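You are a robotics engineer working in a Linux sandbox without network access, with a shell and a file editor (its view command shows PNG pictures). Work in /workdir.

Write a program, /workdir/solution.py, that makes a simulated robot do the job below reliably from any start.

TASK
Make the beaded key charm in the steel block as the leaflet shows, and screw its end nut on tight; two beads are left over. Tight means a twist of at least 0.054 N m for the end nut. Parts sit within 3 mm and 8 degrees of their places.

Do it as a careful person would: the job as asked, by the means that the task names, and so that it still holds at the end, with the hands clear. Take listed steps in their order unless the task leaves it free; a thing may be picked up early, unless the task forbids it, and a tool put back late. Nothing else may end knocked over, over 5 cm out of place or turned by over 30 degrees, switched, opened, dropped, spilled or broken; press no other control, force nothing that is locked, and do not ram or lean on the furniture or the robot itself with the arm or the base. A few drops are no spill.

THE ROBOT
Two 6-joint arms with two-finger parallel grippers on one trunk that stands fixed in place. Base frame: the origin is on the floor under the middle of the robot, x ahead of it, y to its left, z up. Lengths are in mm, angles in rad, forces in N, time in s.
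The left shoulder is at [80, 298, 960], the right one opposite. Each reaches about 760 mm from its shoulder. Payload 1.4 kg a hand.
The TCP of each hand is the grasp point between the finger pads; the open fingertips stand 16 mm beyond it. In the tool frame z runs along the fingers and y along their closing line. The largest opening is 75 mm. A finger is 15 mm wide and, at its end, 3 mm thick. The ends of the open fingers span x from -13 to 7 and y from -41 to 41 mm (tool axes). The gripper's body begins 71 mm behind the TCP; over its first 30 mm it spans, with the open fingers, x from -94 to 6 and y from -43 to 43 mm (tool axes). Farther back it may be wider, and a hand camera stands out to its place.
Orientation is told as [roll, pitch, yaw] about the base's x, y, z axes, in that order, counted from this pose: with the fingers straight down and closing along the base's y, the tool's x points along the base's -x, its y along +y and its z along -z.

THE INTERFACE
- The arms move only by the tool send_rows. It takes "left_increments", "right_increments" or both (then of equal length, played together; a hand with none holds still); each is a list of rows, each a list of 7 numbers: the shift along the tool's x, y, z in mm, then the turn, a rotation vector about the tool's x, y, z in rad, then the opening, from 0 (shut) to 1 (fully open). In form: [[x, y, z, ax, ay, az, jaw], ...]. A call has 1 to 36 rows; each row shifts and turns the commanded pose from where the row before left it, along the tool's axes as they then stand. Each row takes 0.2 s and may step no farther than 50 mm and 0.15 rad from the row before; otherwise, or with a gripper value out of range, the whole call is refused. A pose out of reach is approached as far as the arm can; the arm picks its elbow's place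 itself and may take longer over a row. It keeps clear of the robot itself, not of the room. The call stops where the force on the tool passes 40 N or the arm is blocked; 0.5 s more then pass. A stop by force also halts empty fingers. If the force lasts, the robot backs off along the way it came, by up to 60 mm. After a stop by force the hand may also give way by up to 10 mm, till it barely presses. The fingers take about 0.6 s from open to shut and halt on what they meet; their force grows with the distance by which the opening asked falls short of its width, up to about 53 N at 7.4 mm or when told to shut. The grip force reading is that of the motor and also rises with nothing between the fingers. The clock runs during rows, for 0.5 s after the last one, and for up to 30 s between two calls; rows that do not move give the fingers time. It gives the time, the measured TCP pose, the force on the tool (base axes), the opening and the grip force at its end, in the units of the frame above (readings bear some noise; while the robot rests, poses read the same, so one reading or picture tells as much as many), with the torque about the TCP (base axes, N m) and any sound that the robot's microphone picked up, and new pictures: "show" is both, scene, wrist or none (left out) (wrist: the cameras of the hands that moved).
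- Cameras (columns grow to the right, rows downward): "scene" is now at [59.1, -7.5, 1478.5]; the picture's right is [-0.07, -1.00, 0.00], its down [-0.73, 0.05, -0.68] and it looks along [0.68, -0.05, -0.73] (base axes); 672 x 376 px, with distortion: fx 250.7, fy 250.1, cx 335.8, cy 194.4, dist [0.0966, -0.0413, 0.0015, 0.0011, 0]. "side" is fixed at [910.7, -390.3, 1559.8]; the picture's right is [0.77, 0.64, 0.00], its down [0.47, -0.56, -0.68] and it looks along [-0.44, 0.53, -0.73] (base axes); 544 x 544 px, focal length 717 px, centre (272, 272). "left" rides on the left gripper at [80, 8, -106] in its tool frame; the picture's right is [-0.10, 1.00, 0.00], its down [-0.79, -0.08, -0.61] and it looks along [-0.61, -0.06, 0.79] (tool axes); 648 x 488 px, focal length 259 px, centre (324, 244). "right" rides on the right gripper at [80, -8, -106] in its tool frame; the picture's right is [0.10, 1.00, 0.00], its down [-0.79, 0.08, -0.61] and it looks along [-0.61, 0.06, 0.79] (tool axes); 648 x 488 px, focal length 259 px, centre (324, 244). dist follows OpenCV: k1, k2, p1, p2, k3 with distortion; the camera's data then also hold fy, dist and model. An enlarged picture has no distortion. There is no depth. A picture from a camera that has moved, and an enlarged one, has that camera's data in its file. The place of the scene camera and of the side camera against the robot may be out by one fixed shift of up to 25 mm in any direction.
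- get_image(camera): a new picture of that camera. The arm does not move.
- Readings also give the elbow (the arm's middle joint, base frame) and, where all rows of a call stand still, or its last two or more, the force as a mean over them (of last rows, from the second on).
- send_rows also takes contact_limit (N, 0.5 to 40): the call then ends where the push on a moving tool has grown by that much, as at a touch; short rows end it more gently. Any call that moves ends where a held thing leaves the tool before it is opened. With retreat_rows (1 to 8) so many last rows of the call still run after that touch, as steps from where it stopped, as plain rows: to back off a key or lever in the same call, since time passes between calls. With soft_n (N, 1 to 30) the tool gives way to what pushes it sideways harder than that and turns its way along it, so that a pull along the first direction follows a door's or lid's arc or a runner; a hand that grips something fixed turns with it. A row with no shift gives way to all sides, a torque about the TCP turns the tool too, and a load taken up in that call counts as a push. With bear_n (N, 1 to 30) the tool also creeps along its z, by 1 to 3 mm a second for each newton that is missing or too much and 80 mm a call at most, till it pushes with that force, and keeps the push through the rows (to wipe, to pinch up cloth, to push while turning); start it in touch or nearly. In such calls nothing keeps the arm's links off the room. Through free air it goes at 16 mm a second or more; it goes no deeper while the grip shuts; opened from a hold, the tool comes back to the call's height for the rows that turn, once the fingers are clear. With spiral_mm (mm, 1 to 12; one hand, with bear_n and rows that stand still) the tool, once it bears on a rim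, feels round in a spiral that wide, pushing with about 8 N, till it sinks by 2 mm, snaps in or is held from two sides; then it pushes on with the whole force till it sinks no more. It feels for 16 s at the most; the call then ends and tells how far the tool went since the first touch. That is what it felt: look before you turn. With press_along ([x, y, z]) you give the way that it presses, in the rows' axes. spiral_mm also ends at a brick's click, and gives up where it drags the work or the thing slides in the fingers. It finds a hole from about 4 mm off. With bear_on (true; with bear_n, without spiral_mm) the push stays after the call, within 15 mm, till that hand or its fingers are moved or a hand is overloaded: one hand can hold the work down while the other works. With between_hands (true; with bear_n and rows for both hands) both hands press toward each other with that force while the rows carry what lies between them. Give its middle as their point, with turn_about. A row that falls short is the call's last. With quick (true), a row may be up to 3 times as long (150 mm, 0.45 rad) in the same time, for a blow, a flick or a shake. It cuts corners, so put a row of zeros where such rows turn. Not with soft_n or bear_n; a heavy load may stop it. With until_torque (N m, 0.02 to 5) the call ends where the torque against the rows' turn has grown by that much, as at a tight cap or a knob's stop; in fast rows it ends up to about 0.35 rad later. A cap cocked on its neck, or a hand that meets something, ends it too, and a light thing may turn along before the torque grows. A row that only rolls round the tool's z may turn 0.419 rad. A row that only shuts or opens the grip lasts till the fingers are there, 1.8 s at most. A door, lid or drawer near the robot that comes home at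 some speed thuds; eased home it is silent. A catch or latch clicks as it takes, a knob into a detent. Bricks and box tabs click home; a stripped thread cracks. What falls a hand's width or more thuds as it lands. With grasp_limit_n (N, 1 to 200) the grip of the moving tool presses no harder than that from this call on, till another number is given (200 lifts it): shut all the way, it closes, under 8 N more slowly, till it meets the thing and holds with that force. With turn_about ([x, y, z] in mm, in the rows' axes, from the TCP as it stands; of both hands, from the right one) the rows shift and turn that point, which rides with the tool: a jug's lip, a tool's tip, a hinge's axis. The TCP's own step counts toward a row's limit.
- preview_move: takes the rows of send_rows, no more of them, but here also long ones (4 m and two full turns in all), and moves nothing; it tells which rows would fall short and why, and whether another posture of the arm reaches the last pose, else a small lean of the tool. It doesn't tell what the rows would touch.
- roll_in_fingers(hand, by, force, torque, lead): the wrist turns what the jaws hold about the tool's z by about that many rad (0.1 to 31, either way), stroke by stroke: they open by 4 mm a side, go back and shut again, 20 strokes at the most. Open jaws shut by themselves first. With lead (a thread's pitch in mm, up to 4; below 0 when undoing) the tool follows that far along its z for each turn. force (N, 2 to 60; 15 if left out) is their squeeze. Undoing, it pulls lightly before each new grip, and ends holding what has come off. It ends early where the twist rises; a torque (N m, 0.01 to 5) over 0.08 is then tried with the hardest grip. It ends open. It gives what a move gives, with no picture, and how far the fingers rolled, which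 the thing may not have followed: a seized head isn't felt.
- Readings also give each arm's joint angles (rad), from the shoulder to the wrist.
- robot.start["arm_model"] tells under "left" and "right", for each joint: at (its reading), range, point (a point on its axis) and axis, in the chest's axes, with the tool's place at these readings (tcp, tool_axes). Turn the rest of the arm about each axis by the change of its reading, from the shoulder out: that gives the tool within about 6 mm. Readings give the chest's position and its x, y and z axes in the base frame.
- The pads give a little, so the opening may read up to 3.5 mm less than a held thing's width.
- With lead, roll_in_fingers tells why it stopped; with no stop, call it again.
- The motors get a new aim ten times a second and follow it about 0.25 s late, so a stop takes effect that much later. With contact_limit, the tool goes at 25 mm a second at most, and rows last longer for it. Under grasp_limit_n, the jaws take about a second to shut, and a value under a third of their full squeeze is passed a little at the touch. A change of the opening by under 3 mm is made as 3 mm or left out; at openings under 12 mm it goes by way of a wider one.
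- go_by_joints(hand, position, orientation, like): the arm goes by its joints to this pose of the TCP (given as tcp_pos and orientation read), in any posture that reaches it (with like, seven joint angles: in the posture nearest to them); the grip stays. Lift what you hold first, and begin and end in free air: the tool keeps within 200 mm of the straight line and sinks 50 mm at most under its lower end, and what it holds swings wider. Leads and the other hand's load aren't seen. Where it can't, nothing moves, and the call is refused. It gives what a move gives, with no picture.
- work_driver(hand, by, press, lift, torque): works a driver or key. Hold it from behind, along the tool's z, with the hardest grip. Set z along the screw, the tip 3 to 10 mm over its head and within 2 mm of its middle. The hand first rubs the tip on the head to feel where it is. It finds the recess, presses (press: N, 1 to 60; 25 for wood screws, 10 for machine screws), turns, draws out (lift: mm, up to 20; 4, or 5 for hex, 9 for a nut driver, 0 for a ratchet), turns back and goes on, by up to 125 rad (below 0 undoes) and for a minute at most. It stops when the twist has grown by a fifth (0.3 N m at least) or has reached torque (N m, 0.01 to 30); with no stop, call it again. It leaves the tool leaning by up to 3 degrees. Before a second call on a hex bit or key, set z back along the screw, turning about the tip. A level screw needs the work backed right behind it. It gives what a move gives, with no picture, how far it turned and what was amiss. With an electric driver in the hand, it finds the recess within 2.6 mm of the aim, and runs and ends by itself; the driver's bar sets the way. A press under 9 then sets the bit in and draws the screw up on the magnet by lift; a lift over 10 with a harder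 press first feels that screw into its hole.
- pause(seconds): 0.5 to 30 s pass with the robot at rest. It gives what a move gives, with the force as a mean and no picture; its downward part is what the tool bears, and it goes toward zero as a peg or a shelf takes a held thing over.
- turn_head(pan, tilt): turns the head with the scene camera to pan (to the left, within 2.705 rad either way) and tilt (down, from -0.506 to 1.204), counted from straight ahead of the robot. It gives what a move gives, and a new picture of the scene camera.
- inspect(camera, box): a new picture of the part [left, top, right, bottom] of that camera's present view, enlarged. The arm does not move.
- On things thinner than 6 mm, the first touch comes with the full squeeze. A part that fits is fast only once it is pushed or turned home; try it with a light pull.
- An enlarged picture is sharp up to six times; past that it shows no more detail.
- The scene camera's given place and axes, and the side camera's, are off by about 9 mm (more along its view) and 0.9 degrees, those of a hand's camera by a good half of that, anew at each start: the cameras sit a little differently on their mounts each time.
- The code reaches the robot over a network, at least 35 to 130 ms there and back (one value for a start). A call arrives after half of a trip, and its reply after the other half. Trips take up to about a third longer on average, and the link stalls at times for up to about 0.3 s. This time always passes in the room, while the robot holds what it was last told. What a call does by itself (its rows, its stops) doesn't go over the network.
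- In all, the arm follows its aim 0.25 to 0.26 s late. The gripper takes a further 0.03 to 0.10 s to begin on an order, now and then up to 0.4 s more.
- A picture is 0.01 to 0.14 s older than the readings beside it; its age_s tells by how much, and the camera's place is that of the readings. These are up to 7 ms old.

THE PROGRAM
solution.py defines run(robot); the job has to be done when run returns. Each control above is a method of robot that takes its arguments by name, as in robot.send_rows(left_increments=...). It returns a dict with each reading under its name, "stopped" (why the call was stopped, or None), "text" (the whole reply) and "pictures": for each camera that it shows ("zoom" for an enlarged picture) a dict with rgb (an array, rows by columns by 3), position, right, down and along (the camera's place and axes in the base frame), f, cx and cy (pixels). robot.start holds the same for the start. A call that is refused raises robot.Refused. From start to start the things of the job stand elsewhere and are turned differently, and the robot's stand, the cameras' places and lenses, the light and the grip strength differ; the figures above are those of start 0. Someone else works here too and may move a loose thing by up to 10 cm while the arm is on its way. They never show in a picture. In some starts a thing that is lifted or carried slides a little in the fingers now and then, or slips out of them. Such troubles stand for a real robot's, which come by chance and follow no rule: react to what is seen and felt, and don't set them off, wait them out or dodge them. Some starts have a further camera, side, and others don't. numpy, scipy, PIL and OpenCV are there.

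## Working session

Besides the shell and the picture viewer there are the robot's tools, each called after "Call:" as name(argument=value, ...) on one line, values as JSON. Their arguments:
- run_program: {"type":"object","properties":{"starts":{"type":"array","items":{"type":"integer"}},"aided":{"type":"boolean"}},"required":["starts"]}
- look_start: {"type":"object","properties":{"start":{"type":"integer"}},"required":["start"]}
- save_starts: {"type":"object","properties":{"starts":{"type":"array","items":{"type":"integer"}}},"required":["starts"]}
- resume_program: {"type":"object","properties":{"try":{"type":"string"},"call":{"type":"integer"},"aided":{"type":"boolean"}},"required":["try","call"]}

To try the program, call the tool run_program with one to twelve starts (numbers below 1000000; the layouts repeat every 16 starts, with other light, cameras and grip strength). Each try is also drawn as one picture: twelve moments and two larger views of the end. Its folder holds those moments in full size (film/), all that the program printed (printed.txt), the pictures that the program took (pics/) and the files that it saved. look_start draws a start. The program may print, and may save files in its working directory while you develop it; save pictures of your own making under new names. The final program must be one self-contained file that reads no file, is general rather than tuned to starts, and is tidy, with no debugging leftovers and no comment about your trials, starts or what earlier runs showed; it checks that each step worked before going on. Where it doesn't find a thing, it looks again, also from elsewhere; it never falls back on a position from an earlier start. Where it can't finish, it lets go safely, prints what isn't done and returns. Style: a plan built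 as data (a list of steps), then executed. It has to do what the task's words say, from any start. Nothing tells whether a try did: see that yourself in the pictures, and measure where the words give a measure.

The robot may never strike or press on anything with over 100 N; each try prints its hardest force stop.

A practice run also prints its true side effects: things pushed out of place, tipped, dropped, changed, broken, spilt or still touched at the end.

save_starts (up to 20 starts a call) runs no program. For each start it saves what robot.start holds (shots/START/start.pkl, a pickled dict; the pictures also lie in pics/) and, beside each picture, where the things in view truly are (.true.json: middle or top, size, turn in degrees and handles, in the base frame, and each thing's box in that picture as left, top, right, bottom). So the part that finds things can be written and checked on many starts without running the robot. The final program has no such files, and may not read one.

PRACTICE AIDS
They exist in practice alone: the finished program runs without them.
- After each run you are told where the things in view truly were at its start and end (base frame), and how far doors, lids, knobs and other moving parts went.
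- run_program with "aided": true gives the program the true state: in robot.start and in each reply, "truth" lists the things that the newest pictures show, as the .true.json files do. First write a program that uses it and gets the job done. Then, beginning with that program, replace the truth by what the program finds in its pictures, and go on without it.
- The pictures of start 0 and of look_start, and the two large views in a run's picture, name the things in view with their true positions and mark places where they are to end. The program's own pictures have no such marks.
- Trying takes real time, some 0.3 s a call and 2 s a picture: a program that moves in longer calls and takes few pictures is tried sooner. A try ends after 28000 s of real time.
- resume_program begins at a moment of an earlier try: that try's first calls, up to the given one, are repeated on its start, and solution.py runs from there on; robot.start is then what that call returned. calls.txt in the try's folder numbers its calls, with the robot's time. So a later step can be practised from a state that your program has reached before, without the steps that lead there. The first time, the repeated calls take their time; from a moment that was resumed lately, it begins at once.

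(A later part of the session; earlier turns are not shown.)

```bash
cd /workdir; for r in 33 36 39 42; do echo == $r; grep -E "INJECT|  part |  grip|survey \[" runs/028_start$r/log.txt | tr -s ' ' | sed "s/survey \[\(('char[^)]*)\)\?.*/survey \1/" | cut -c1-150 | sed -n '1,26p'; done
```

```text
== 33
 31 46 survey ('charm', 580, -177, 762, 0)
 31 46 grip right charm bar cost 1.9 yl 60 45 hold [33.9 -0. 43.9] [-70.7 0. -70.7] open 17 cpu 0.1
 33 63 part charm bar [ 579.1 -176.5 761.7] tilt 4 TRUE [ 5.1 1.3 -0.1] tilt 3 yaw -95.0
 33 63 grip right charm bar cost 2.2 yl 64 48 hold [33.9 -0. 43.9] [-70.7 0. -70.7] open 17 cpu 0.1
 35 66 part charm bar [ 580.1 -179. 759.5] tilt 2 TRUE [2.8 3. 2. ] tilt 3 yaw -95.0
 35 66 grip right charm bar cost 2.1 yl 61 46 hold [33.9 -0. 43.9] [-70.7 0. -70.7] open 17 cpu 0.1
 44 76 INJECTED DROP at [ 572.2 -106.5 802.9] 3 6
 59 95 survey 
 60 104 INJECTED DROP at [ 526.8 -200.5 839.5] 13 18
 74 112 survey ('charm', 539, -198, 754, 92)
 79 147 grip right charm bar cost 9.9 yl 13 42 hold [ 64.6 -0. -52.5] [-70.7 0. 70.7] open 17 cpu 1.0
 81 152 part charm bar [ 537.3 -198.5 754.7] tilt 92 TRUE [1.5 5.8 6.3] tilt 90 yaw -75.0
 81 152 grip right charm bar cost 10.3 yl 13 35 hold [ 71.4 -0. -44.8] [-79.3 0. 60.9] open 17 cpu 0.4
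 83 155 part charm bar [ 531.4 -198.6 754.3] tilt 89 TRUE [7.6 4.5 4. ] tilt 90 yaw -75.0
 83 155 grip right charm bar cost 10.1 yl 14 38 hold [ 71.4 -0. -44.8] [-79.3 0. 60.9] open 17 cpu 0.6
 98 174 grip left charm bar cost 6.6 yl -60 45 hold [ 29.2 0. -28.1] [-60.9 -0. 79.3] open 17 cpu 3.2
 101 184 part charm bar [ 422.4 -110.8 753.7] tilt 93 TRUE [ 8.4 1.1 -3.2] tilt 90 yaw -148.0
 101 184 grip left charm bar cost 6.8 yl -59 50 hold [ 29.2 0. -28.1] [-60.9 -0. 79.3] open 17 cpu 0.2
 103 188 part charm bar [ 428.2 -110.7 748.6] tilt 91 TRUE [3.5 1.7 0. ] tilt 90 yaw -148.0
 103 188 grip left charm bar cost 6.9 yl -60 44 hold [ 36. 0. -21.8] [-70.7 -0. 70.7] open 17 cpu 0.3
 116 207 grip left charm bar cost 3.2 yl 90 -37 hold [36.3 -0. 41.6] [-79.3 0. -60.9] open 17 cpu 0.1
 118 211 part charm bar [421.7 300.9 748.1] tilt 92 TRUE [ 4.8 -2.3 -1.2] tilt 93 yaw -1.0
 118 211 grip left charm bar cost 4.1 yl 91 -32 hold [39.2 -0. 37.8] [-86.6 0. -50. ] open 17 cpu 0.1
 120 214 part charm bar [420.1 302.8 748.1] tilt 92 TRUE [ 6.4 -4.3 -1. ] tilt 93 yaw -1.0
 120 214 grip left charm bar cost 3.9 yl 91 -32 hold [39.2 -0. 37.8] [-86.6 0. -50. ] open 17 cpu 0.1
== 36
 31 60 survey ('charm', 484, -115, 762, 0)
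 31 60 grip right charm bar cost 1.7 yl 60 30 hold [24. -0. 51.6] [-50. 0. -86.6] open 17 cpu 0.2
 33 77 part charm bar [ 484.3 -115.3 761.9] tilt 2 TRUE [-5.3 -6.7 -0.4] tilt 3 yaw -90.0
 33 77 grip right charm bar cost 1.8 yl 59 31 hold [24. -0. 51.6] [-50. 0. -86.6] open 17 cpu 0.2
 35 80 part charm bar [ 485.7 -116.3 760.9] tilt 2 TRUE [-6.8 -5.7 0.6] tilt 3 yaw -90.0
 35 80 grip right charm bar cost 1.8 yl 57 31 hold [24. -0. 51.6] [-50. 0. -86.6] open 17 cpu 0.2
 43 89 INJECTED DROP at [484.2 -92.4 804.3] 1 5
 58 107 survey 
 59 116 INJECTED DROP at [ 420.8 -298.7 867. ] 9 18
 73 126 survey ('charm', 456, -261, 748, 93)
 78 161 grip right charm bar cost 6.4 yl 11 -3 hold [47.8 -0. 13. ] [-100. 0. 0.] open 17 cpu 1.1
 80 167 part charm bar [ 455.7 -263.5 748.3] tilt 93 TRUE [-6.2 -3.6 -0.5] tilt 93 yaw 104.0
 80 167 grip right charm bar cost 6.4 yl 11 -3 hold [47.8 -0. 13. ] [-100. 0. 0.] open 17 cpu 0.7
 82 171 part charm bar [ 454.3 -262.4 748.8] tilt 93 TRUE [-4.9 -4.7 -1.1] tilt 93 yaw 104.0
 82 171 grip right charm bar cost 6.3 yl 11 -3 hold [47.8 -0. 13. ] [-100. 0. 0.] open 17 cpu 0.5
 98 191 grip right charm bar cost 2.3 yl -90 -37 hold [36.3 0. 41.6] [-79.3 -0. -60.9] open 17 cpu 0.1
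 100 194 part charm bar [ 422.5 -304.2 748.2] tilt 93 TRUE [-7.6 -5.3 -0.6] tilt 93 yaw 3.0
 100 194 grip right charm bar cost 3.3 yl -90 -33 hold [38.6 0. 38.6] [-86.6 -0. -50. ] open 17 cpu 0.1
 102 198 part charm bar [ 419.7 -306.5 751.9] tilt 96 TRUE [-6.3 -3.2 -1.9] tilt 93 yaw 3.0
 102 198 grip right charm bar cost 2.8 yl -88 -36 hold [38.9 0. 37.6] [-86.6 -0. -50. ] open 17 cpu 0.1
== 39
 29 50 survey ('charm', 532, -168, 762, 0)
 29 50 grip right charm bar cost 1.8 yl 60 30 hold [24. -0. 51.6] [-50. 0. -86.6] open 17 cpu 0.2
 31 66 part charm bar [ 534.2 -168.3 762.2] tilt 2 TRUE [-5.2 -3.6 -0.6] tilt 3 yaw -90.0
 31 66 grip right charm bar cost 1.9 yl 61 31 hold [24. -0. 51.6] [-50. 0. -86.6] open 17 cpu 0.2
 33 69 part charm bar [ 535. -167.3 762.1] tilt 2 TRUE [-6.2 -4.7 -0.6] tilt 3 yaw -90.0
 33 69 grip right charm bar cost 1.9 yl 60 31 hold [24. -0. 51.6] [-50. 0. -86.6] open 17 cpu 0.2
 52 81 survey ('charm', 274, 28, 748, 92)
 52 81 grip left charm bar cost 6.0 yl -89 -3 hold [47.8 0. 13. ] [-100. -0. 0.] open 17 cpu 2.4
 54 109 part charm bar [283.4 28.2 747.4] tilt 90 TRUE [ -51.3 -419.7 241.6] tilt 29 yaw -146.0
 54 109 grip left charm bar cost 5.8 yl -90 -0 hold [48. 0. 11.5] [-100. -0. -0.] open 17 cpu 1.2
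 56 113 part charm bar [280.4 34.4 747.6] tilt 90 TRUE [ -48.3 -425.9 241.3] tilt 29 yaw -146.0
 56 113 grip left charm bar cost 5.4 yl -90 -22 hold [43.2 0. 31.1] [-92.4 -0. -38.3] open 17 cpu 0.1
 76 128 survey ('charm', 275, -6, 748, 92)
 76 128 grip right charm bar cost 6.1 yl 91 3 hold [-47.8 -0. 13. ] [100. 0. 0.] open 17 cpu 2.9
 90 160 survey ('charm', 275, -6, 748, 92)
 90 160 grip right charm bar cost 6.4 yl 91 2 hold [-47.9 -0. 13. ] [100. 0. 0.] open 17 cpu 2.8
 104 195 survey ('charm', 274, -6, 748, 93)
 104 195 grip right charm bar cost 6.4 yl 91 3 hold [-47.8 -0. 13. ] [100. 0. 0.] open 17 cpu 2.5
 106 223 part charm bar [266.7 4.3 749.7] tilt 85 TRUE [ 232.1 -354. -749. ] tilt 93 yaw 155.0
 106 223 grip right charm bar cost 6.0 yl 88 -5 hold [-48. -0. 10.] [100. 0. 0.] open 17 cpu 1.1
 120 232 survey ('charm', 275, -79, 748, 93)
 120 232 grip left charm bar cost 6.6 yl -91 48 hold [-29.8 0. 47.6] [ 70.7 -0. -70.7] open 17 cpu 2.6
 122 261 part charm bar [274.9 -68.1 741.9] tilt 96 TRUE [ 221. -378.1 -731.7] tilt 93 yaw 155.0
 134 266 survey ('charm', 275, -6, 748, 92)
 134 266 grip left charm bar cost 6.7 yl -89 42 hold [ 37.6 0. -19.9] [-70.7 -0. 70.7] open 17 cpu 2.6
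 136 297 part charm bar [283.7 -0.6 747.2] tilt 90 TRUE [ 213.4 -348.9 -742.4] tilt 93 yaw 155.0
== 42
 31 56 survey ('charm', 479, -120, 762, 0)
 31 56 grip right charm bar cost 1.7 yl 60 30 hold [24. -0. 51.6] [-50. 0. -86.6] open 17 cpu 0.2
 33 74 part charm bar [ 479. -120.3 761.7] tilt 3 TRUE [ 0.3 -1.7 -0.2] tilt 3 yaw -90.0
 33 74 grip right charm bar cost 1.8 yl 58 31 hold [24. -0. 51.6] [-50. 0. -86.6] open 17 cpu 0.2
 35 77 part charm bar [ 480. -120. 761.7] tilt 3 TRUE [-0.8 -2.1 -0.1] tilt 3 yaw -90.0
 35 77 grip right charm bar cost 1.7 yl 58 31 hold [24. -0. 51.6] [-50. 0. -86.6] open 17 cpu 0.2
 43 87 INJECTED DROP at [462.4 20.2 800.6] 5 5
 57 94 survey ('charm', 654, 121, 749, 93)
 74 134 survey ('charm', 654, 123, 749, 93)
 91 173 survey ('charm', 654, 122, 749, 93)
 108 212 survey ('charm', 654, 125, 749, 93)
 125 251 survey ('charm', 468, 35, 773, 93)
 130 286 grip left charm bar cost 5.9 yl -95 3 hold [-48. 0. 10.] [100. -0. 0.] open 17 cpu 3.6
 133 298 part charm bar [464.7 31.7 775.9] tilt 98 TRUE [ 5.7 -1.3 -5.5] tilt 105 yaw 4.0
 133 298 grip left charm bar cost 6.2 yl -98 8 hold [-48. 0. 10.] [100. -0. 0.] open 17 cpu 1.4
 135 302 part charm bar [467.4 33.7 774.2] tilt 100 TRUE [ 1.7 -2.8 -1.5] tilt 105 yaw 4.0
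 135 302 grip left charm bar cost 6.7 yl 117 -33 hold [44.3 -0. 28.4] [-92.4 0. -38.3] open 17 cpu 0.1
 137 310 part charm bar [465. 36.7 777.9] tilt 105 TRUE [ 2.6 -4.6 -1.1] tilt 105 yaw 4.0
 137 310 grip left charm bar cost 6.3 yl 78 -30 hold [46.4 -0. 22.4] [-96.6 0. -25.9] open 17 cpu 1.4
 146 323 INJECTED DROP at [464.7 223.2 791.6] 6 11
 160 330 survey ('charm', 471, 223, 754, 94)
 160 330 grip left charm bar cost 6.9 yl -89 5 hold [-47.6 0. 14.5] [100. -0. -0.] open 17 cpu 2.6
 162 357 part charm bar [465.1 216.7 764.1] tilt 102 TRUE [-0. -1.1 0.7] tilt 102 yaw 7.0
 162 357 grip left charm bar cost 6.1 yl -94 -3 hold [-46.4 0. -2.4] [96.6 -0. 25.9] open 17 cpu 1.9
 164 362 part charm bar [464.6 217.4 764.3] tilt 101 TRUE [ 0.6 -1.9 0.3] tilt 102 yaw 7.0
 164 362 grip left charm bar cost 5.8 yl -93 -4 hold [-46.4 0. -2.4] [96.6 -0. 25.9] open 17 cpu 1.6
```

```bash
cd /workdir && wc -l src/*.py
```

```text
   213 src/10_geometry.py
   343 src/20_vision.py
   119 src/30_things.py
   159 src/40_survey.py
    86 src/50_calibration.py
   199 src/60_room.py
   304 src/70_arm.py
   253 src/80_plan.py
   449 src/90_job.py
    58 src/95_run.py
  2183 total
```

```bash
cd /workdir && cat src/10_geometry.py src/20_vision.py
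```

```text
"""Makes the beaded key charm: bar into the block, seven beads onto it, end nut screwed tight.

The head camera finds the things. Each arm's true geometry is then measured against the block and
the boards. Every part is measured again from close by before it is taken, and once more in the
fingers, by both hand cameras, before it is put in its place. Lengths are in mm.
"""
from dataclasses import dataclass, field
from functools import cached_property, lru_cache

import cv2
import numpy as np
from numpy.lib.stride_tricks import sliding_window_view
from scipy.optimize import linear_sum_assignment
from scipy.spatial.distance import cdist
from scipy.spatial.transform import Rotation

# ---------------------------------------------------------------------------------- geometry

EYE = np.eye(3)
UP = EYE[2]
DOWNWARD = np.diag([-1.0, 1.0, -1.0])
TABLE = 740.0
rad = np.radians


class Trouble(Exception):
    """A step did not work; it may work when it is tried afresh."""


class Setback(Trouble):
    """The step before has come undone."""


def norm(v):
    return np.linalg.norm(v, axis=-1)


def unit(v):
    return v / np.maximum(norm(v), 1e-9)[..., None]


def dot(a, b):
    return (a * b).sum(-1)


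def rotate(R, v):
    return np.einsum('...ij,...j->...i', R, v)


def about(axis, angle):
    """Turns about the x (0), y (1) or z (2) axis, by one angle or by an array of them."""
    R = np.zeros(np.shape(angle) + (3, 3))
    i, j = (axis + 1) % 3, (axis + 2) % 3
    R[..., axis, axis] = 1
    R[..., i, i] = R[..., j, j] = np.cos(angle)
    R[..., j, i] = np.sin(angle)
    R[..., i, j] = -R[..., j, i]
    return R


def turn(vector):
    return Rotation.from_rotvec(vector).as_matrix()


def turn_of(R):
    return Rotation.from_matrix(R).as_rotvec()


def swing(a, b):
    """The shortest turn that takes the direction a to the direction b."""
    axis = np.cross(a, b)
    return turn(unit(axis) * np.arctan2(norm(axis), dot(a, b))[..., None])


def degrees_between(a, b):
    return np.degrees(np.arccos(np.clip(dot(unit(a), unit(b)), -1, 1)))


def heading(v):
    return np.arctan2(v[..., 1], v[..., 0])


def hand(yaw, lean, roll=0.0):
    """Tool axes for fingers that lean out of the vertical toward the heading yaw (all in rad)."""
    return about(2, yaw) @ about(1, -np.asarray(lean)) @ about(0, roll) @ DOWNWARD


def grid(*ranges):
    """All combinations of the ranges, as one flat array for each."""
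    return [g.ravel() for g in np.meshgrid(*ranges, indexing='ij')]


class Pose:
    """A rigid frame, or an array of them: place p and axes R."""

    def __init__(self, p, R=EYE):
        p, R = np.asarray(p, float), np.asarray(R, float)
        count = np.broadcast_shapes(p.shape[:-1], R.shape[:-2])
        self.p, self.R = np.broadcast_to(p, count + (3,)), np.broadcast_to(R, count + (3, 3))

    def __matmul__(self, other):
        return Pose(self.p + rotate(self.R, other.p), self.R @ other.R)

    def __getitem__(self, index):
        return Pose(self.p[index], self.R[index])

    def __len__(self):
        return len(self.p)

    @property
    def z(self):
        return self.R[..., 2]

    def inverse(self):
        back = np.swapaxes(self.R, -1, -2)
        return Pose(-rotate(back, self.p), back)

    def at(self, point):
        return self.p + rotate(self.R, np.asarray(point, float))

    def place(self, points):
        return self.p[..., None, :] + points @ np.swapaxes(self.R, -1, -2)

    def local(self, points):
        return (points - self.p) @ self.R

    def moved(self, shift):
        return Pose(self.p + shift, self.R)

    def turned(self, R, centre):
        return Pose(centre + rotate(R, self.p - centre), R @ self.R)

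    def nudged(self, step):
        """Shifted by step[:3] and turned by step[3:], both in the frame's own axes."""
        return self @ Pose(step[:3], turn(step[3:]))

    def toward(self, other, share):
        return Pose(self.p + share * (other.p - self.p), self.R @ turn(share * turn_of(self.R.T @ other.R)))


# ---------------------------------------------------------------------------------- the arms

SIDES = {'left': 1, 'right': -1}
SHOULDER, UPPER_ARM, FOREARM, WRIST = 20.0, 264.0, np.array([245.0, 0, 60]), 74.0
FLANGE_TO_TCP = np.array([-44.0, 0, -166.3])
JOINT_LOW = np.array([-2.0, -1.536, -1.536, -3.107, -1.536, -2.059])
JOINT_HIGH = np.array([2.0, 2.059, 1.3, -0.035, 1.536, 2.059])
FULL_OPENING = 75.0


def arm_base(side):
    return np.array([60.0, 300.0 * SIDES[side], 960.0])


def arm_chain(side, q):
    """Shoulder, elbow, both wrist joints and the tool's pose at the joint angles q."""
    R = about(2, q[..., 0])
    points = [arm_base(side) + SHOULDER * R[..., 0]]
    for joint, link in ((1, UPPER_ARM * UP), (2, FOREARM), (3, -WRIST * UP)):
        R = R @ about(1, q[..., joint])
        points.append(points[-1] + R @ link)
    R = R @ about(0, q[..., 4]) @ about(2, q[..., 5])
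    return points, Pose(points[-1] + R @ FLANGE_TO_TCP, R @ DOWNWARD)


def tool_at(side, q):
    return arm_chain(side, q)[1]


def joints_for(side, tool):
    """Joint angles, elbow up, that put the tool at a pose; nan where it is out of reach."""
    wrist = tool.at(FLANGE_TO_TCP) - arm_base(side)
    yaw = heading(wrist)
    M = about(2, -yaw) @ tool.R @ DOWNWARD
    pitch = np.arctan2(M[..., 0, 2], M[..., 2, 2])
    out = norm(wrist[..., :2]) - SHOULDER + WRIST * np.sin(pitch)
    rise = wrist[..., 2] + WRIST * np.cos(pitch)
    forearm = norm(FOREARM)
    cosine = (out ** 2 + rise ** 2 - UPPER_ARM ** 2 - forearm ** 2) / (2 * UPPER_ARM * forearm)
    bend = np.arccos(np.where(np.abs(cosine) <= 1, cosine, np.nan))
    shoulder = np.arctan2(out, rise) - np.arctan2(forearm * np.sin(bend), UPPER_ARM + forearm * np.cos(bend))
    elbow = bend - np.arctan2(FOREARM[0], FOREARM[2])
    return np.stack([yaw, shoulder, elbow, pitch - shoulder - elbow, np.arcsin(np.clip(-M[..., 1, 2], -1, 1)),
                     np.arctan2(M[..., 1, 0], M[..., 1, 1])], -1)


def joint_room(q, stretched=-1.05):
    """How far, in rad, the tightest joint is from its limit, or the elbow from the angle that counts as stretched."""
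    low = np.where(np.arange(6) == 2, stretched, JOINT_LOW)
    return np.nan_to_num(np.minimum(q - low, JOINT_HIGH - q).min(-1), nan=-1.0)


@dataclass
class Calibration:
    """How an arm truly stands against what its readings tell, and where its camera (eye) sits on the tool."""
    side: str
    eye: Pose
    errors: np.ndarray = field(default_factory=lambda: np.zeros(17))
    SPREAD = np.r_[rad([1, 1, 1, 3, 3, 3]), 10, 10, 10, rad([0.6, 0.6]), 2.5, 2.5, 2.5, rad([0.5, 0.5, 0.5])]

    def __post_init__(self):
        self.offsets, shift, tilt, slip, twist = np.split(self.errors, [6, 9, 11, 14])
        self.base = Pose(shift).turned(turn([*tilt, 0]), arm_base(self.side))
        self.twist = Pose(slip, turn(twist))

    def tool(self, q):
        return self.base @ tool_at(self.side, q + self.offsets) @ self.twist

    def joints(self, tool):
        return joints_for(self.side, self.base.inverse() @ tool @ self.twist.inverse()) - self.offsets

    def camera(self, q):
        return self.tool(q) @ self.eye


# ---------------------------------------------------------------------------------- pictures

CHANNELS = np.array([[1 / 3, 1 / 3, 1 / 3], [0.7, -0.7, 0], [0.35, 0.35, -0.7]], np.float32)
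DIRECTIONS = 24
FAINT = 0.06


def sample(image, uv):
    """The image between its pixels; zero outside it."""
    shape = uv.shape[:-1] + image.shape[2:]
    if not uv.size:
        return np.zeros(shape)
    return cv2.remap(image, uv.reshape(len(uv), -1, 2).astype(np.float32), None, cv2.INTER_LINEAR).reshape(shape)


def camera_pose(picture):
    axes = np.array([picture['right'], picture['down'], picture['along']], float).T
    left, _, right = np.linalg.svd(axes)
    return Pose(picture['position'], left @ right)


class View:
    """A picture without distortion, the pose of its camera, and which of its pixels are of use."""

    def __init__(self, rgb, pose, f, centre, free=None):
        self.rgb, self.pose, self.f, self.centre = rgb, pose, f, np.asarray(centre, float)
        self.free = np.ones(rgb.shape[:2], np.float32) if free is None else free

    @classmethod
    def of(cls, picture, pose):
        return cls(picture['rgb'].astype(np.float32), pose, picture['f'], [picture['cx'] - 0.5, picture['cy'] - 0.5])

    def project(self, points):
        local = self.pose.local(points)
        return self.centre + self.f * local[..., :2] / np.maximum(local[..., 2:], 1)

    def ray(self, uv):
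        flat = (uv - self.centre) / self.f
        return np.concatenate([flat, np.ones_like(flat[..., :1])], -1) @ self.pose.R.T

    def on_level(self, uv, height):
        ray = self.ray(uv)
        return self.pose.p + ray * ((height - self.pose.p[2]) / np.minimum(ray[..., 2], -1e-3))[..., None]

    def scale(self, point):
        """Pixels to the mm at that point."""
        return self.f / max(self.pose.local(point)[2], 1.0)

    def shows(self, points):
        return sample(self.free, self.project(np.reshape(points, (-1, 3)))) > 0.5

    def without(self, solids, margin):
        """The view less the pixels that these convex things, grown by a margin in mm, take."""
        free = self.free.copy()
        for solid in solids:
            solid = solid[self.pose.local(solid)[:, 2] > 5]
            if len(solid) > 2:
                outline = cv2.convexHull(np.round(self.project(solid)).astype(np.int32))
                cv2.fillConvexPoly(free, outline, 0)
                cv2.polylines(free, [outline], True, 0, int(2 * margin * self.scale(solid.mean(0))) + 1)
        return View(self.rgb, self.pose, self.f, self.centre, free)

    def patch(self, point, size, scale, R=None):
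        """What the camera would show round a point if it faced it, or had the axes R; size in mm."""
        R = swing(self.pose.z, unit(point - self.pose.p)) @ self.pose.R if R is None else R
        pose = Pose(self.pose.p, R)
        local = pose.local(point)
        scale = min(scale, self.scale(point) * 1.3)
        width, height = (np.broadcast_to(size, 2) * scale).astype(int)
        out = View(np.zeros((height, width, 3), np.float32), pose, scale * local[2],
                   np.array([width, height]) / 2 - scale * local[:2])
        uv = self.project(pose.p + 100 * out.ray(np.stack(np.meshgrid(np.arange(width), np.arange(height)), -1)))
        blur = 0.4 * self.scale(point) / scale
        out.rgb = sample(cv2.GaussianBlur(self.rgb, (0, 0), blur) if blur > 0.5 else self.rgb, uv)
        out.free = (sample(self.free, uv) > 0.99).astype(np.float32)
        return out

    @cached_property
    def slopes(self):
        """The picture's gradients along u and v, scaled to the height of a step; and its brightness."""
        image = cv2.GaussianBlur(self.rgb @ CHANNELS.T, (0, 0), 0.8)
        usable = cv2.erode(self.free, np.ones((5, 5)))[..., None]
        du, dv = (0.4 * usable * cv2.Sobel(image, cv2.CV_32F, *order) for order in ((1, 0), (0, 1)))
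        return du, dv, cv2.GaussianBlur(image[..., 0], (0, 0), 3) + 25

    @cached_property
    def evidence(self):
        """How much each pixel speaks for an edge: [any or bright side known, direction, v, u]."""
        du, dv, level = self.slopes
        total = np.sqrt(dot(du, du) + dot(dv, dv)) + 1e-6
        crest = cv2.dilate(total, np.ones((5, 5)))
        ridge = total / (crest + FAINT * level)
        maps = np.empty((2, DIRECTIONS) + total.shape, np.float32)
        for k in range(DIRECTIONS):
            angle = 2 * np.pi * k / DIRECTIONS
            across = du * float(np.cos(angle)) + dv * float(np.sin(angle))
            maps[0, k] = ridge * (norm(across) / total) ** 8
            maps[1, k] = maps[0, k] * np.sign(across[..., 0])
        return (maps - 0.2) * self.free


# ---------------------------------------------------------------------------------- shapes

@dataclass
class Edges:
    """Short pieces of edge. A sided one is brighter to its right; faces tell when it is in sight."""
    ends: np.ndarray
    weight: np.ndarray
    sided: np.ndarray
    faces: np.ndarray

    def __getitem__(self, index):
        return Edges(self.ends[index], self.weight[index], self.sided[index], self.faces[index])

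    @staticmethod
    def along(path, faces, weight=1.0, sided=False, step=1.0):
        """The pieces of a path of points, between faces with these normals (one pair for each leg)."""
        path = np.asarray(path, float)
        lengths = norm(np.diff(path, axis=0))
        marks = np.r_[0, np.cumsum(lengths)]
        at = np.linspace(0, marks[-1], max(int(marks[-1] / step), 1) + 1)
        points = np.stack([np.interp(at, marks, column) for column in path.T], -1)
        legs = np.searchsorted(marks, (at[1:] + at[:-1]) / 2) - 1
        return Edges(np.stack([points[:-1], points[1:]], 1), np.full(len(legs), weight), np.full(len(legs), sided),
                     np.broadcast_to(faces, (len(lengths), 2, 3))[legs])

    @staticmethod
    def joined(many):
        return Edges(*(np.concatenate([getattr(e, name) for e in many]) for name in ('ends', 'weight', 'sided', 'faces')))


@dataclass
class Shape:
    """What can be seen of a thing: the outlines of convex solids, stacked along z, and marks such as creases."""
    solids: list
    marks: list = field(default_factory=list)
    step: float = 1.0
    dark: bool = False

    @cached_property
    def all_marks(self):
        return Edges.joined(self.marks)

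    @cached_property
    def points(self):
        return np.concatenate(self.solids or [self.all_marks.ends[:, 0]])

    def edges(self, view, pose):
        """The pieces in sight, with their middles and normals in the picture; the weight goes by length."""
        eye, found, hulls = pose.local(view.pose.p), [], []
        for solid in self.solids:
            corners = view.project(pose.place(solid))
            order = cv2.convexHull(corners.astype(np.float32), returnPoints=False)[:, 0]
            hulls.append(corners[np.r_[order, order[0]]])
            found.append(Edges.along(solid[np.r_[order, order[0]]], UP, sided=self.dark, step=self.step))
        if self.marks:
            marks = self.all_marks
            found.append(marks[dot(marks.faces, unit(eye - marks.ends[:, :1])).min(1) > 0.12])
        edges = Edges.joined(found)
        uv = view.project(pose.place(edges.ends))
        for solid, hull in zip(self.solids, hulls) if len(hulls) > 1 else ():
            low, high, z = solid[:, 2].min(), solid[:, 2].max(), edges.ends[:, 0, 2]
            beyond = (z < low + 0.01) & (eye[2] > low) | (z > high - 0.01) & (eye[2] < high)
            inside = dot(uv.mean(1)[:, None] - hull[1:], unit(np.diff(hull, axis=0)[:, ::-1] * [1, -1])).max(1) < -1
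            edges, uv = edges[~(beyond & inside)], uv[~(beyond & inside)]
        run = uv[:, 1] - uv[:, 0]
        edges.weight = edges.weight * norm(run) / view.scale(pose.p)
        return edges, uv.mean(1), unit(run[:, ::-1] * [1, -1])


def ring(radius, z, sides=32):
    """A closed polygon about the z axis, clockwise from above; radius is that of its flats."""
    angle = -2 * np.pi * (np.arange(sides + 1) + 0.5) / sides
    reach = radius / np.cos(np.pi / sides) if sides < 16 else radius
    return np.stack([reach * np.cos(angle), reach * np.sin(angle), np.full(sides + 1, z)], -1)


def rectangle(length, width, z):
    return ring(0.5, z, 4) * [length, width, 1]


def prism(length, width, low, high):
    return np.concatenate([rectangle(length, width, low), rectangle(length, width, high)])


def lathe(profile, sides=32):
    return np.concatenate([ring(radius, z, sides) for radius, z in profile])


def creases(rings, weight, step=1.0):
    """The creases of a solid that is made of these rings, from the bottom up, and has flat ends."""
    rings = np.array(rings)
    walls = unit(np.cross(np.diff(rings, axis=0)[:, :-1], np.diff(rings, axis=1)[:-1]))
    caps = np.broadcast_to(UP, walls.shape[1:])[None]
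    normals = np.concatenate([-caps, walls, caps])
    marks = [Edges.along(path, np.stack(normals[k:k + 2], 1), weight, step=step) for k, path in enumerate(rings)]
    if walls.shape[1] < 16:
        marks += [Edges.along(rings[:, k], walls[:, [k - 1, k]], weight, step=step) for k in range(walls.shape[1])]
    return marks


def mouth(path, end, weight=1.5, step=0.7):
    """The rim of a dark opening in the upper (end 1) or lower (-1) face."""
    return Edges.along(path[::end], end * UP, weight, True, step)


# ---------------------------------------------------------------------------------- finding and fitting

def search(view, shape, poses, reach):
    """Slides the shape over the picture by up to reach mm (or so far across and so far down), in each of the poses.

    Gives the best score for each, and the poses shifted to where they had it.
    """
    pixels = (np.broadcast_to(reach, 2) * view.scale(poses.p[0])).astype(int)
    padded = np.pad(view.evidence, [(0, 0), (0, 0)] + [(n + 1, n + 1) for n in pixels[::-1]])
    windows = sliding_window_view(padded, 2 * pixels[::-1] + 1, axis=(2, 3))
    limit = np.array(windows.shape[3:1:-1]) - 1
    scores, shifts = np.zeros(len(poses)), np.zeros((len(poses), 3))
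    for k in range(len(poses)):
        edges, uv, normal = shape.edges(view, poses[k])
        u, v = np.clip(np.round(uv).astype(int) + 1, 0, limit).T
        direction = np.round(heading(normal) * DIRECTIONS / (2 * np.pi)).astype(int) % DIRECTIONS
        total = np.tensordot(edges.weight.astype(np.float32), windows[edges.sided.astype(int), direction, v, u], 1)
        _, scores[k], _, where = cv2.minMaxLoc(total)
        shifts[k, :2] = (np.array(where) - pixels) / view.scale(poses.p[k])
    return scores, poses.moved(shifts @ view.pose.R.T)


@dataclass
class Match:
    """Points of a shape and the picture's edges that they belong on."""
    view: View
    points: np.ndarray
    targets: np.ndarray
    normals: np.ndarray
    weight: np.ndarray
    length: float

    def misses(self, pose):
        return dot(self.view.project(pose.place(self.points)) - self.targets, self.normals)

    def support(self, pose):
        """The length of edge, in mm, that the picture bears out."""
        return (self.weight * np.exp(-0.5 * self.misses(pose) ** 2)).sum()


def match(view, shape, pose, reach):
    """For each piece of the shape's edges, the likeliest edge in the picture within reach pixels."""
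    edges, uv, normal = shape.edges(view, pose)
    steps = np.arange(-reach - 1, reach + 1.1, 0.5)
    line = uv[:, None] + steps[:, None] * normal[:, None]
    du, dv, level = (sample(image, line) for image in view.slopes)
    across = du * normal[:, None, :1] + dv * normal[:, None, 1:]
    strength = norm(across)
    merit = strength / (strength + FAINT * level + 1e-6) * (strength ** 2 / (dot(du, du) + dot(dv, dv) + 1e-6)) ** 4
    merit[edges.sided[:, None] & (across[..., 0] < 0)] = 0
    before, here, after = strength[:, :-2], strength[:, 1:-1], strength[:, 2:]
    merit = merit[:, 1:-1] * ((here >= before) & (here > after))
    best = np.arange(len(uv)), (merit * np.exp(-0.5 * (steps[1:-1] / reach) ** 2)).argmax(1)
    offset = steps[1:-1][best[1]] + 0.25 * ((after - before) / np.maximum(2 * here - before - after, 1e-6))[best]
    return Match(view, edges.ends.mean(1), uv + offset[:, None] * normal, normal, edges.weight * merit[best],
                 (edges.weight * sample(view.free, uv)).sum())


def solve(misses, weight, x, spread, noise, rounds=3):
    """Robust least squares in x, which is expected near 0 with the given spread."""
    for _ in range(rounds):
        error = misses(x)
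        slope = np.stack([misses(x + 1e-4 * s * e) - error for s, e in zip(spread, np.eye(len(x)))], 1) / 1e-4
        step = np.zeros(len(x))
        for _ in range(4):
            trust = weight / (noise ** 2 + (error + slope @ step) ** 2)
            step = -np.linalg.solve(slope.T @ (trust[:, None] * slope) + np.eye(len(x)),
                                    slope.T @ (trust * error) + x / spread)
        x = x + step * spread
    return x


def fit(sights, poses, spread, reaches=(6, 4, 2.5, 1.5)):
    """Draws shapes onto the edges of pictures. sights are pairs of view and shape; poses(x) has a pose for each."""
    spread = np.asarray(spread, float)
    x = np.zeros(len(spread))
    for reach in reaches:
        matches = [match(view, shape, pose, reach) for (view, shape), pose in zip(sights, poses(x))]
        weight = np.concatenate([m.weight / (4 * shape.step) for m, (_, shape) in zip(matches, sights)])
        x = solve(lambda x: np.concatenate([m.misses(pose) for m, pose in zip(matches, poses(x))]),
                  weight, x, spread, reach / 3, rounds=1)
    return x, matches


@dataclass
class Seen:
    """A thing as several views show it: its pose in each, and the share of its edges that each bears out."""
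    views: list
    poses: Pose
    quality: np.ndarray
    score: float

    @property
    def sights(self):
        return unit(self.poses.p - np.array([view.pose.p for view in self.views]))


def observe(views, shape, guesses, reach, freedom=0.12, tries=4):
    """Finds a shape, turned alike in all views, within reach mm of one of the guessed poses (one reach, or two for each view)."""
    points = guesses[::max(len(guesses) // 20, 1)].place(shape.points).reshape(-1, 3)
    middle = (points.min(0) + points.max(0)) / 2
    size = 2 * (norm(points - middle).max() + np.max(reach) + 3)
    fine = [view.patch(middle, size, 6) for view in views]
    found = [search(view.patch(middle, size, 2.5), shape, guesses, its_reach)
             for view, its_reach in zip(fine, np.broadcast_to(reach, (len(views), 2)))]
    totals = sum(scores for scores, _ in found)
    results = []
    for _ in range(min(tries, len(guesses))):
        best = totals.argmax()
        totals[np.einsum('kij,ij->k', guesses.R, guesses.R[best]) > 1 + 2 * np.cos(2 * freedom)] -= 1e3
        start = Pose([poses.p[best] for _, poses in found], guesses.R[best])
        axes = np.array([view.pose.R for view in fine])

        def poses(x):
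            return Pose(start.p + rotate(axes, x[3:].reshape(-1, 3)), turn(x[:3]) @ start.R)

        x, matches = fit([(view, shape) for view in fine], poses, np.r_[[freedom] * 3, [2, 2, 3] * len(views)])
        support = np.array([m.support(pose) for m, pose in zip(matches, poses(x))])
        length = np.array([m.length for m in matches])
        results.append(Seen(fine, poses(x), support / np.maximum(length, 20), (support - 0.2 * length).sum()))
    return max(results, key=lambda seen: seen.score)


def fuse(points, directions, along, across):
    """The likeliest place, from points that are each known to within along in their direction and across else."""
    outer = directions[:, :, None] * directions[:, None, :]
    trust = outer / np.reshape(along, (-1, 1, 1)) ** 2 + (EYE - outer) / np.reshape(across, (-1, 1, 1)) ** 2
    return np.linalg.solve(trust.sum(0), rotate(trust, points).sum(0))


def triangulate(points, sights):
    """Where two lines of sight through these points cross as seen from above, and how high each is there."""
    ahead = np.linalg.solve(sights[:, :2].T * [1, -1], (points[1] - points[0])[:2])
    crossing = points + ahead[:, None] * sights
    return crossing[0, :2], crossing[:, 2]
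```

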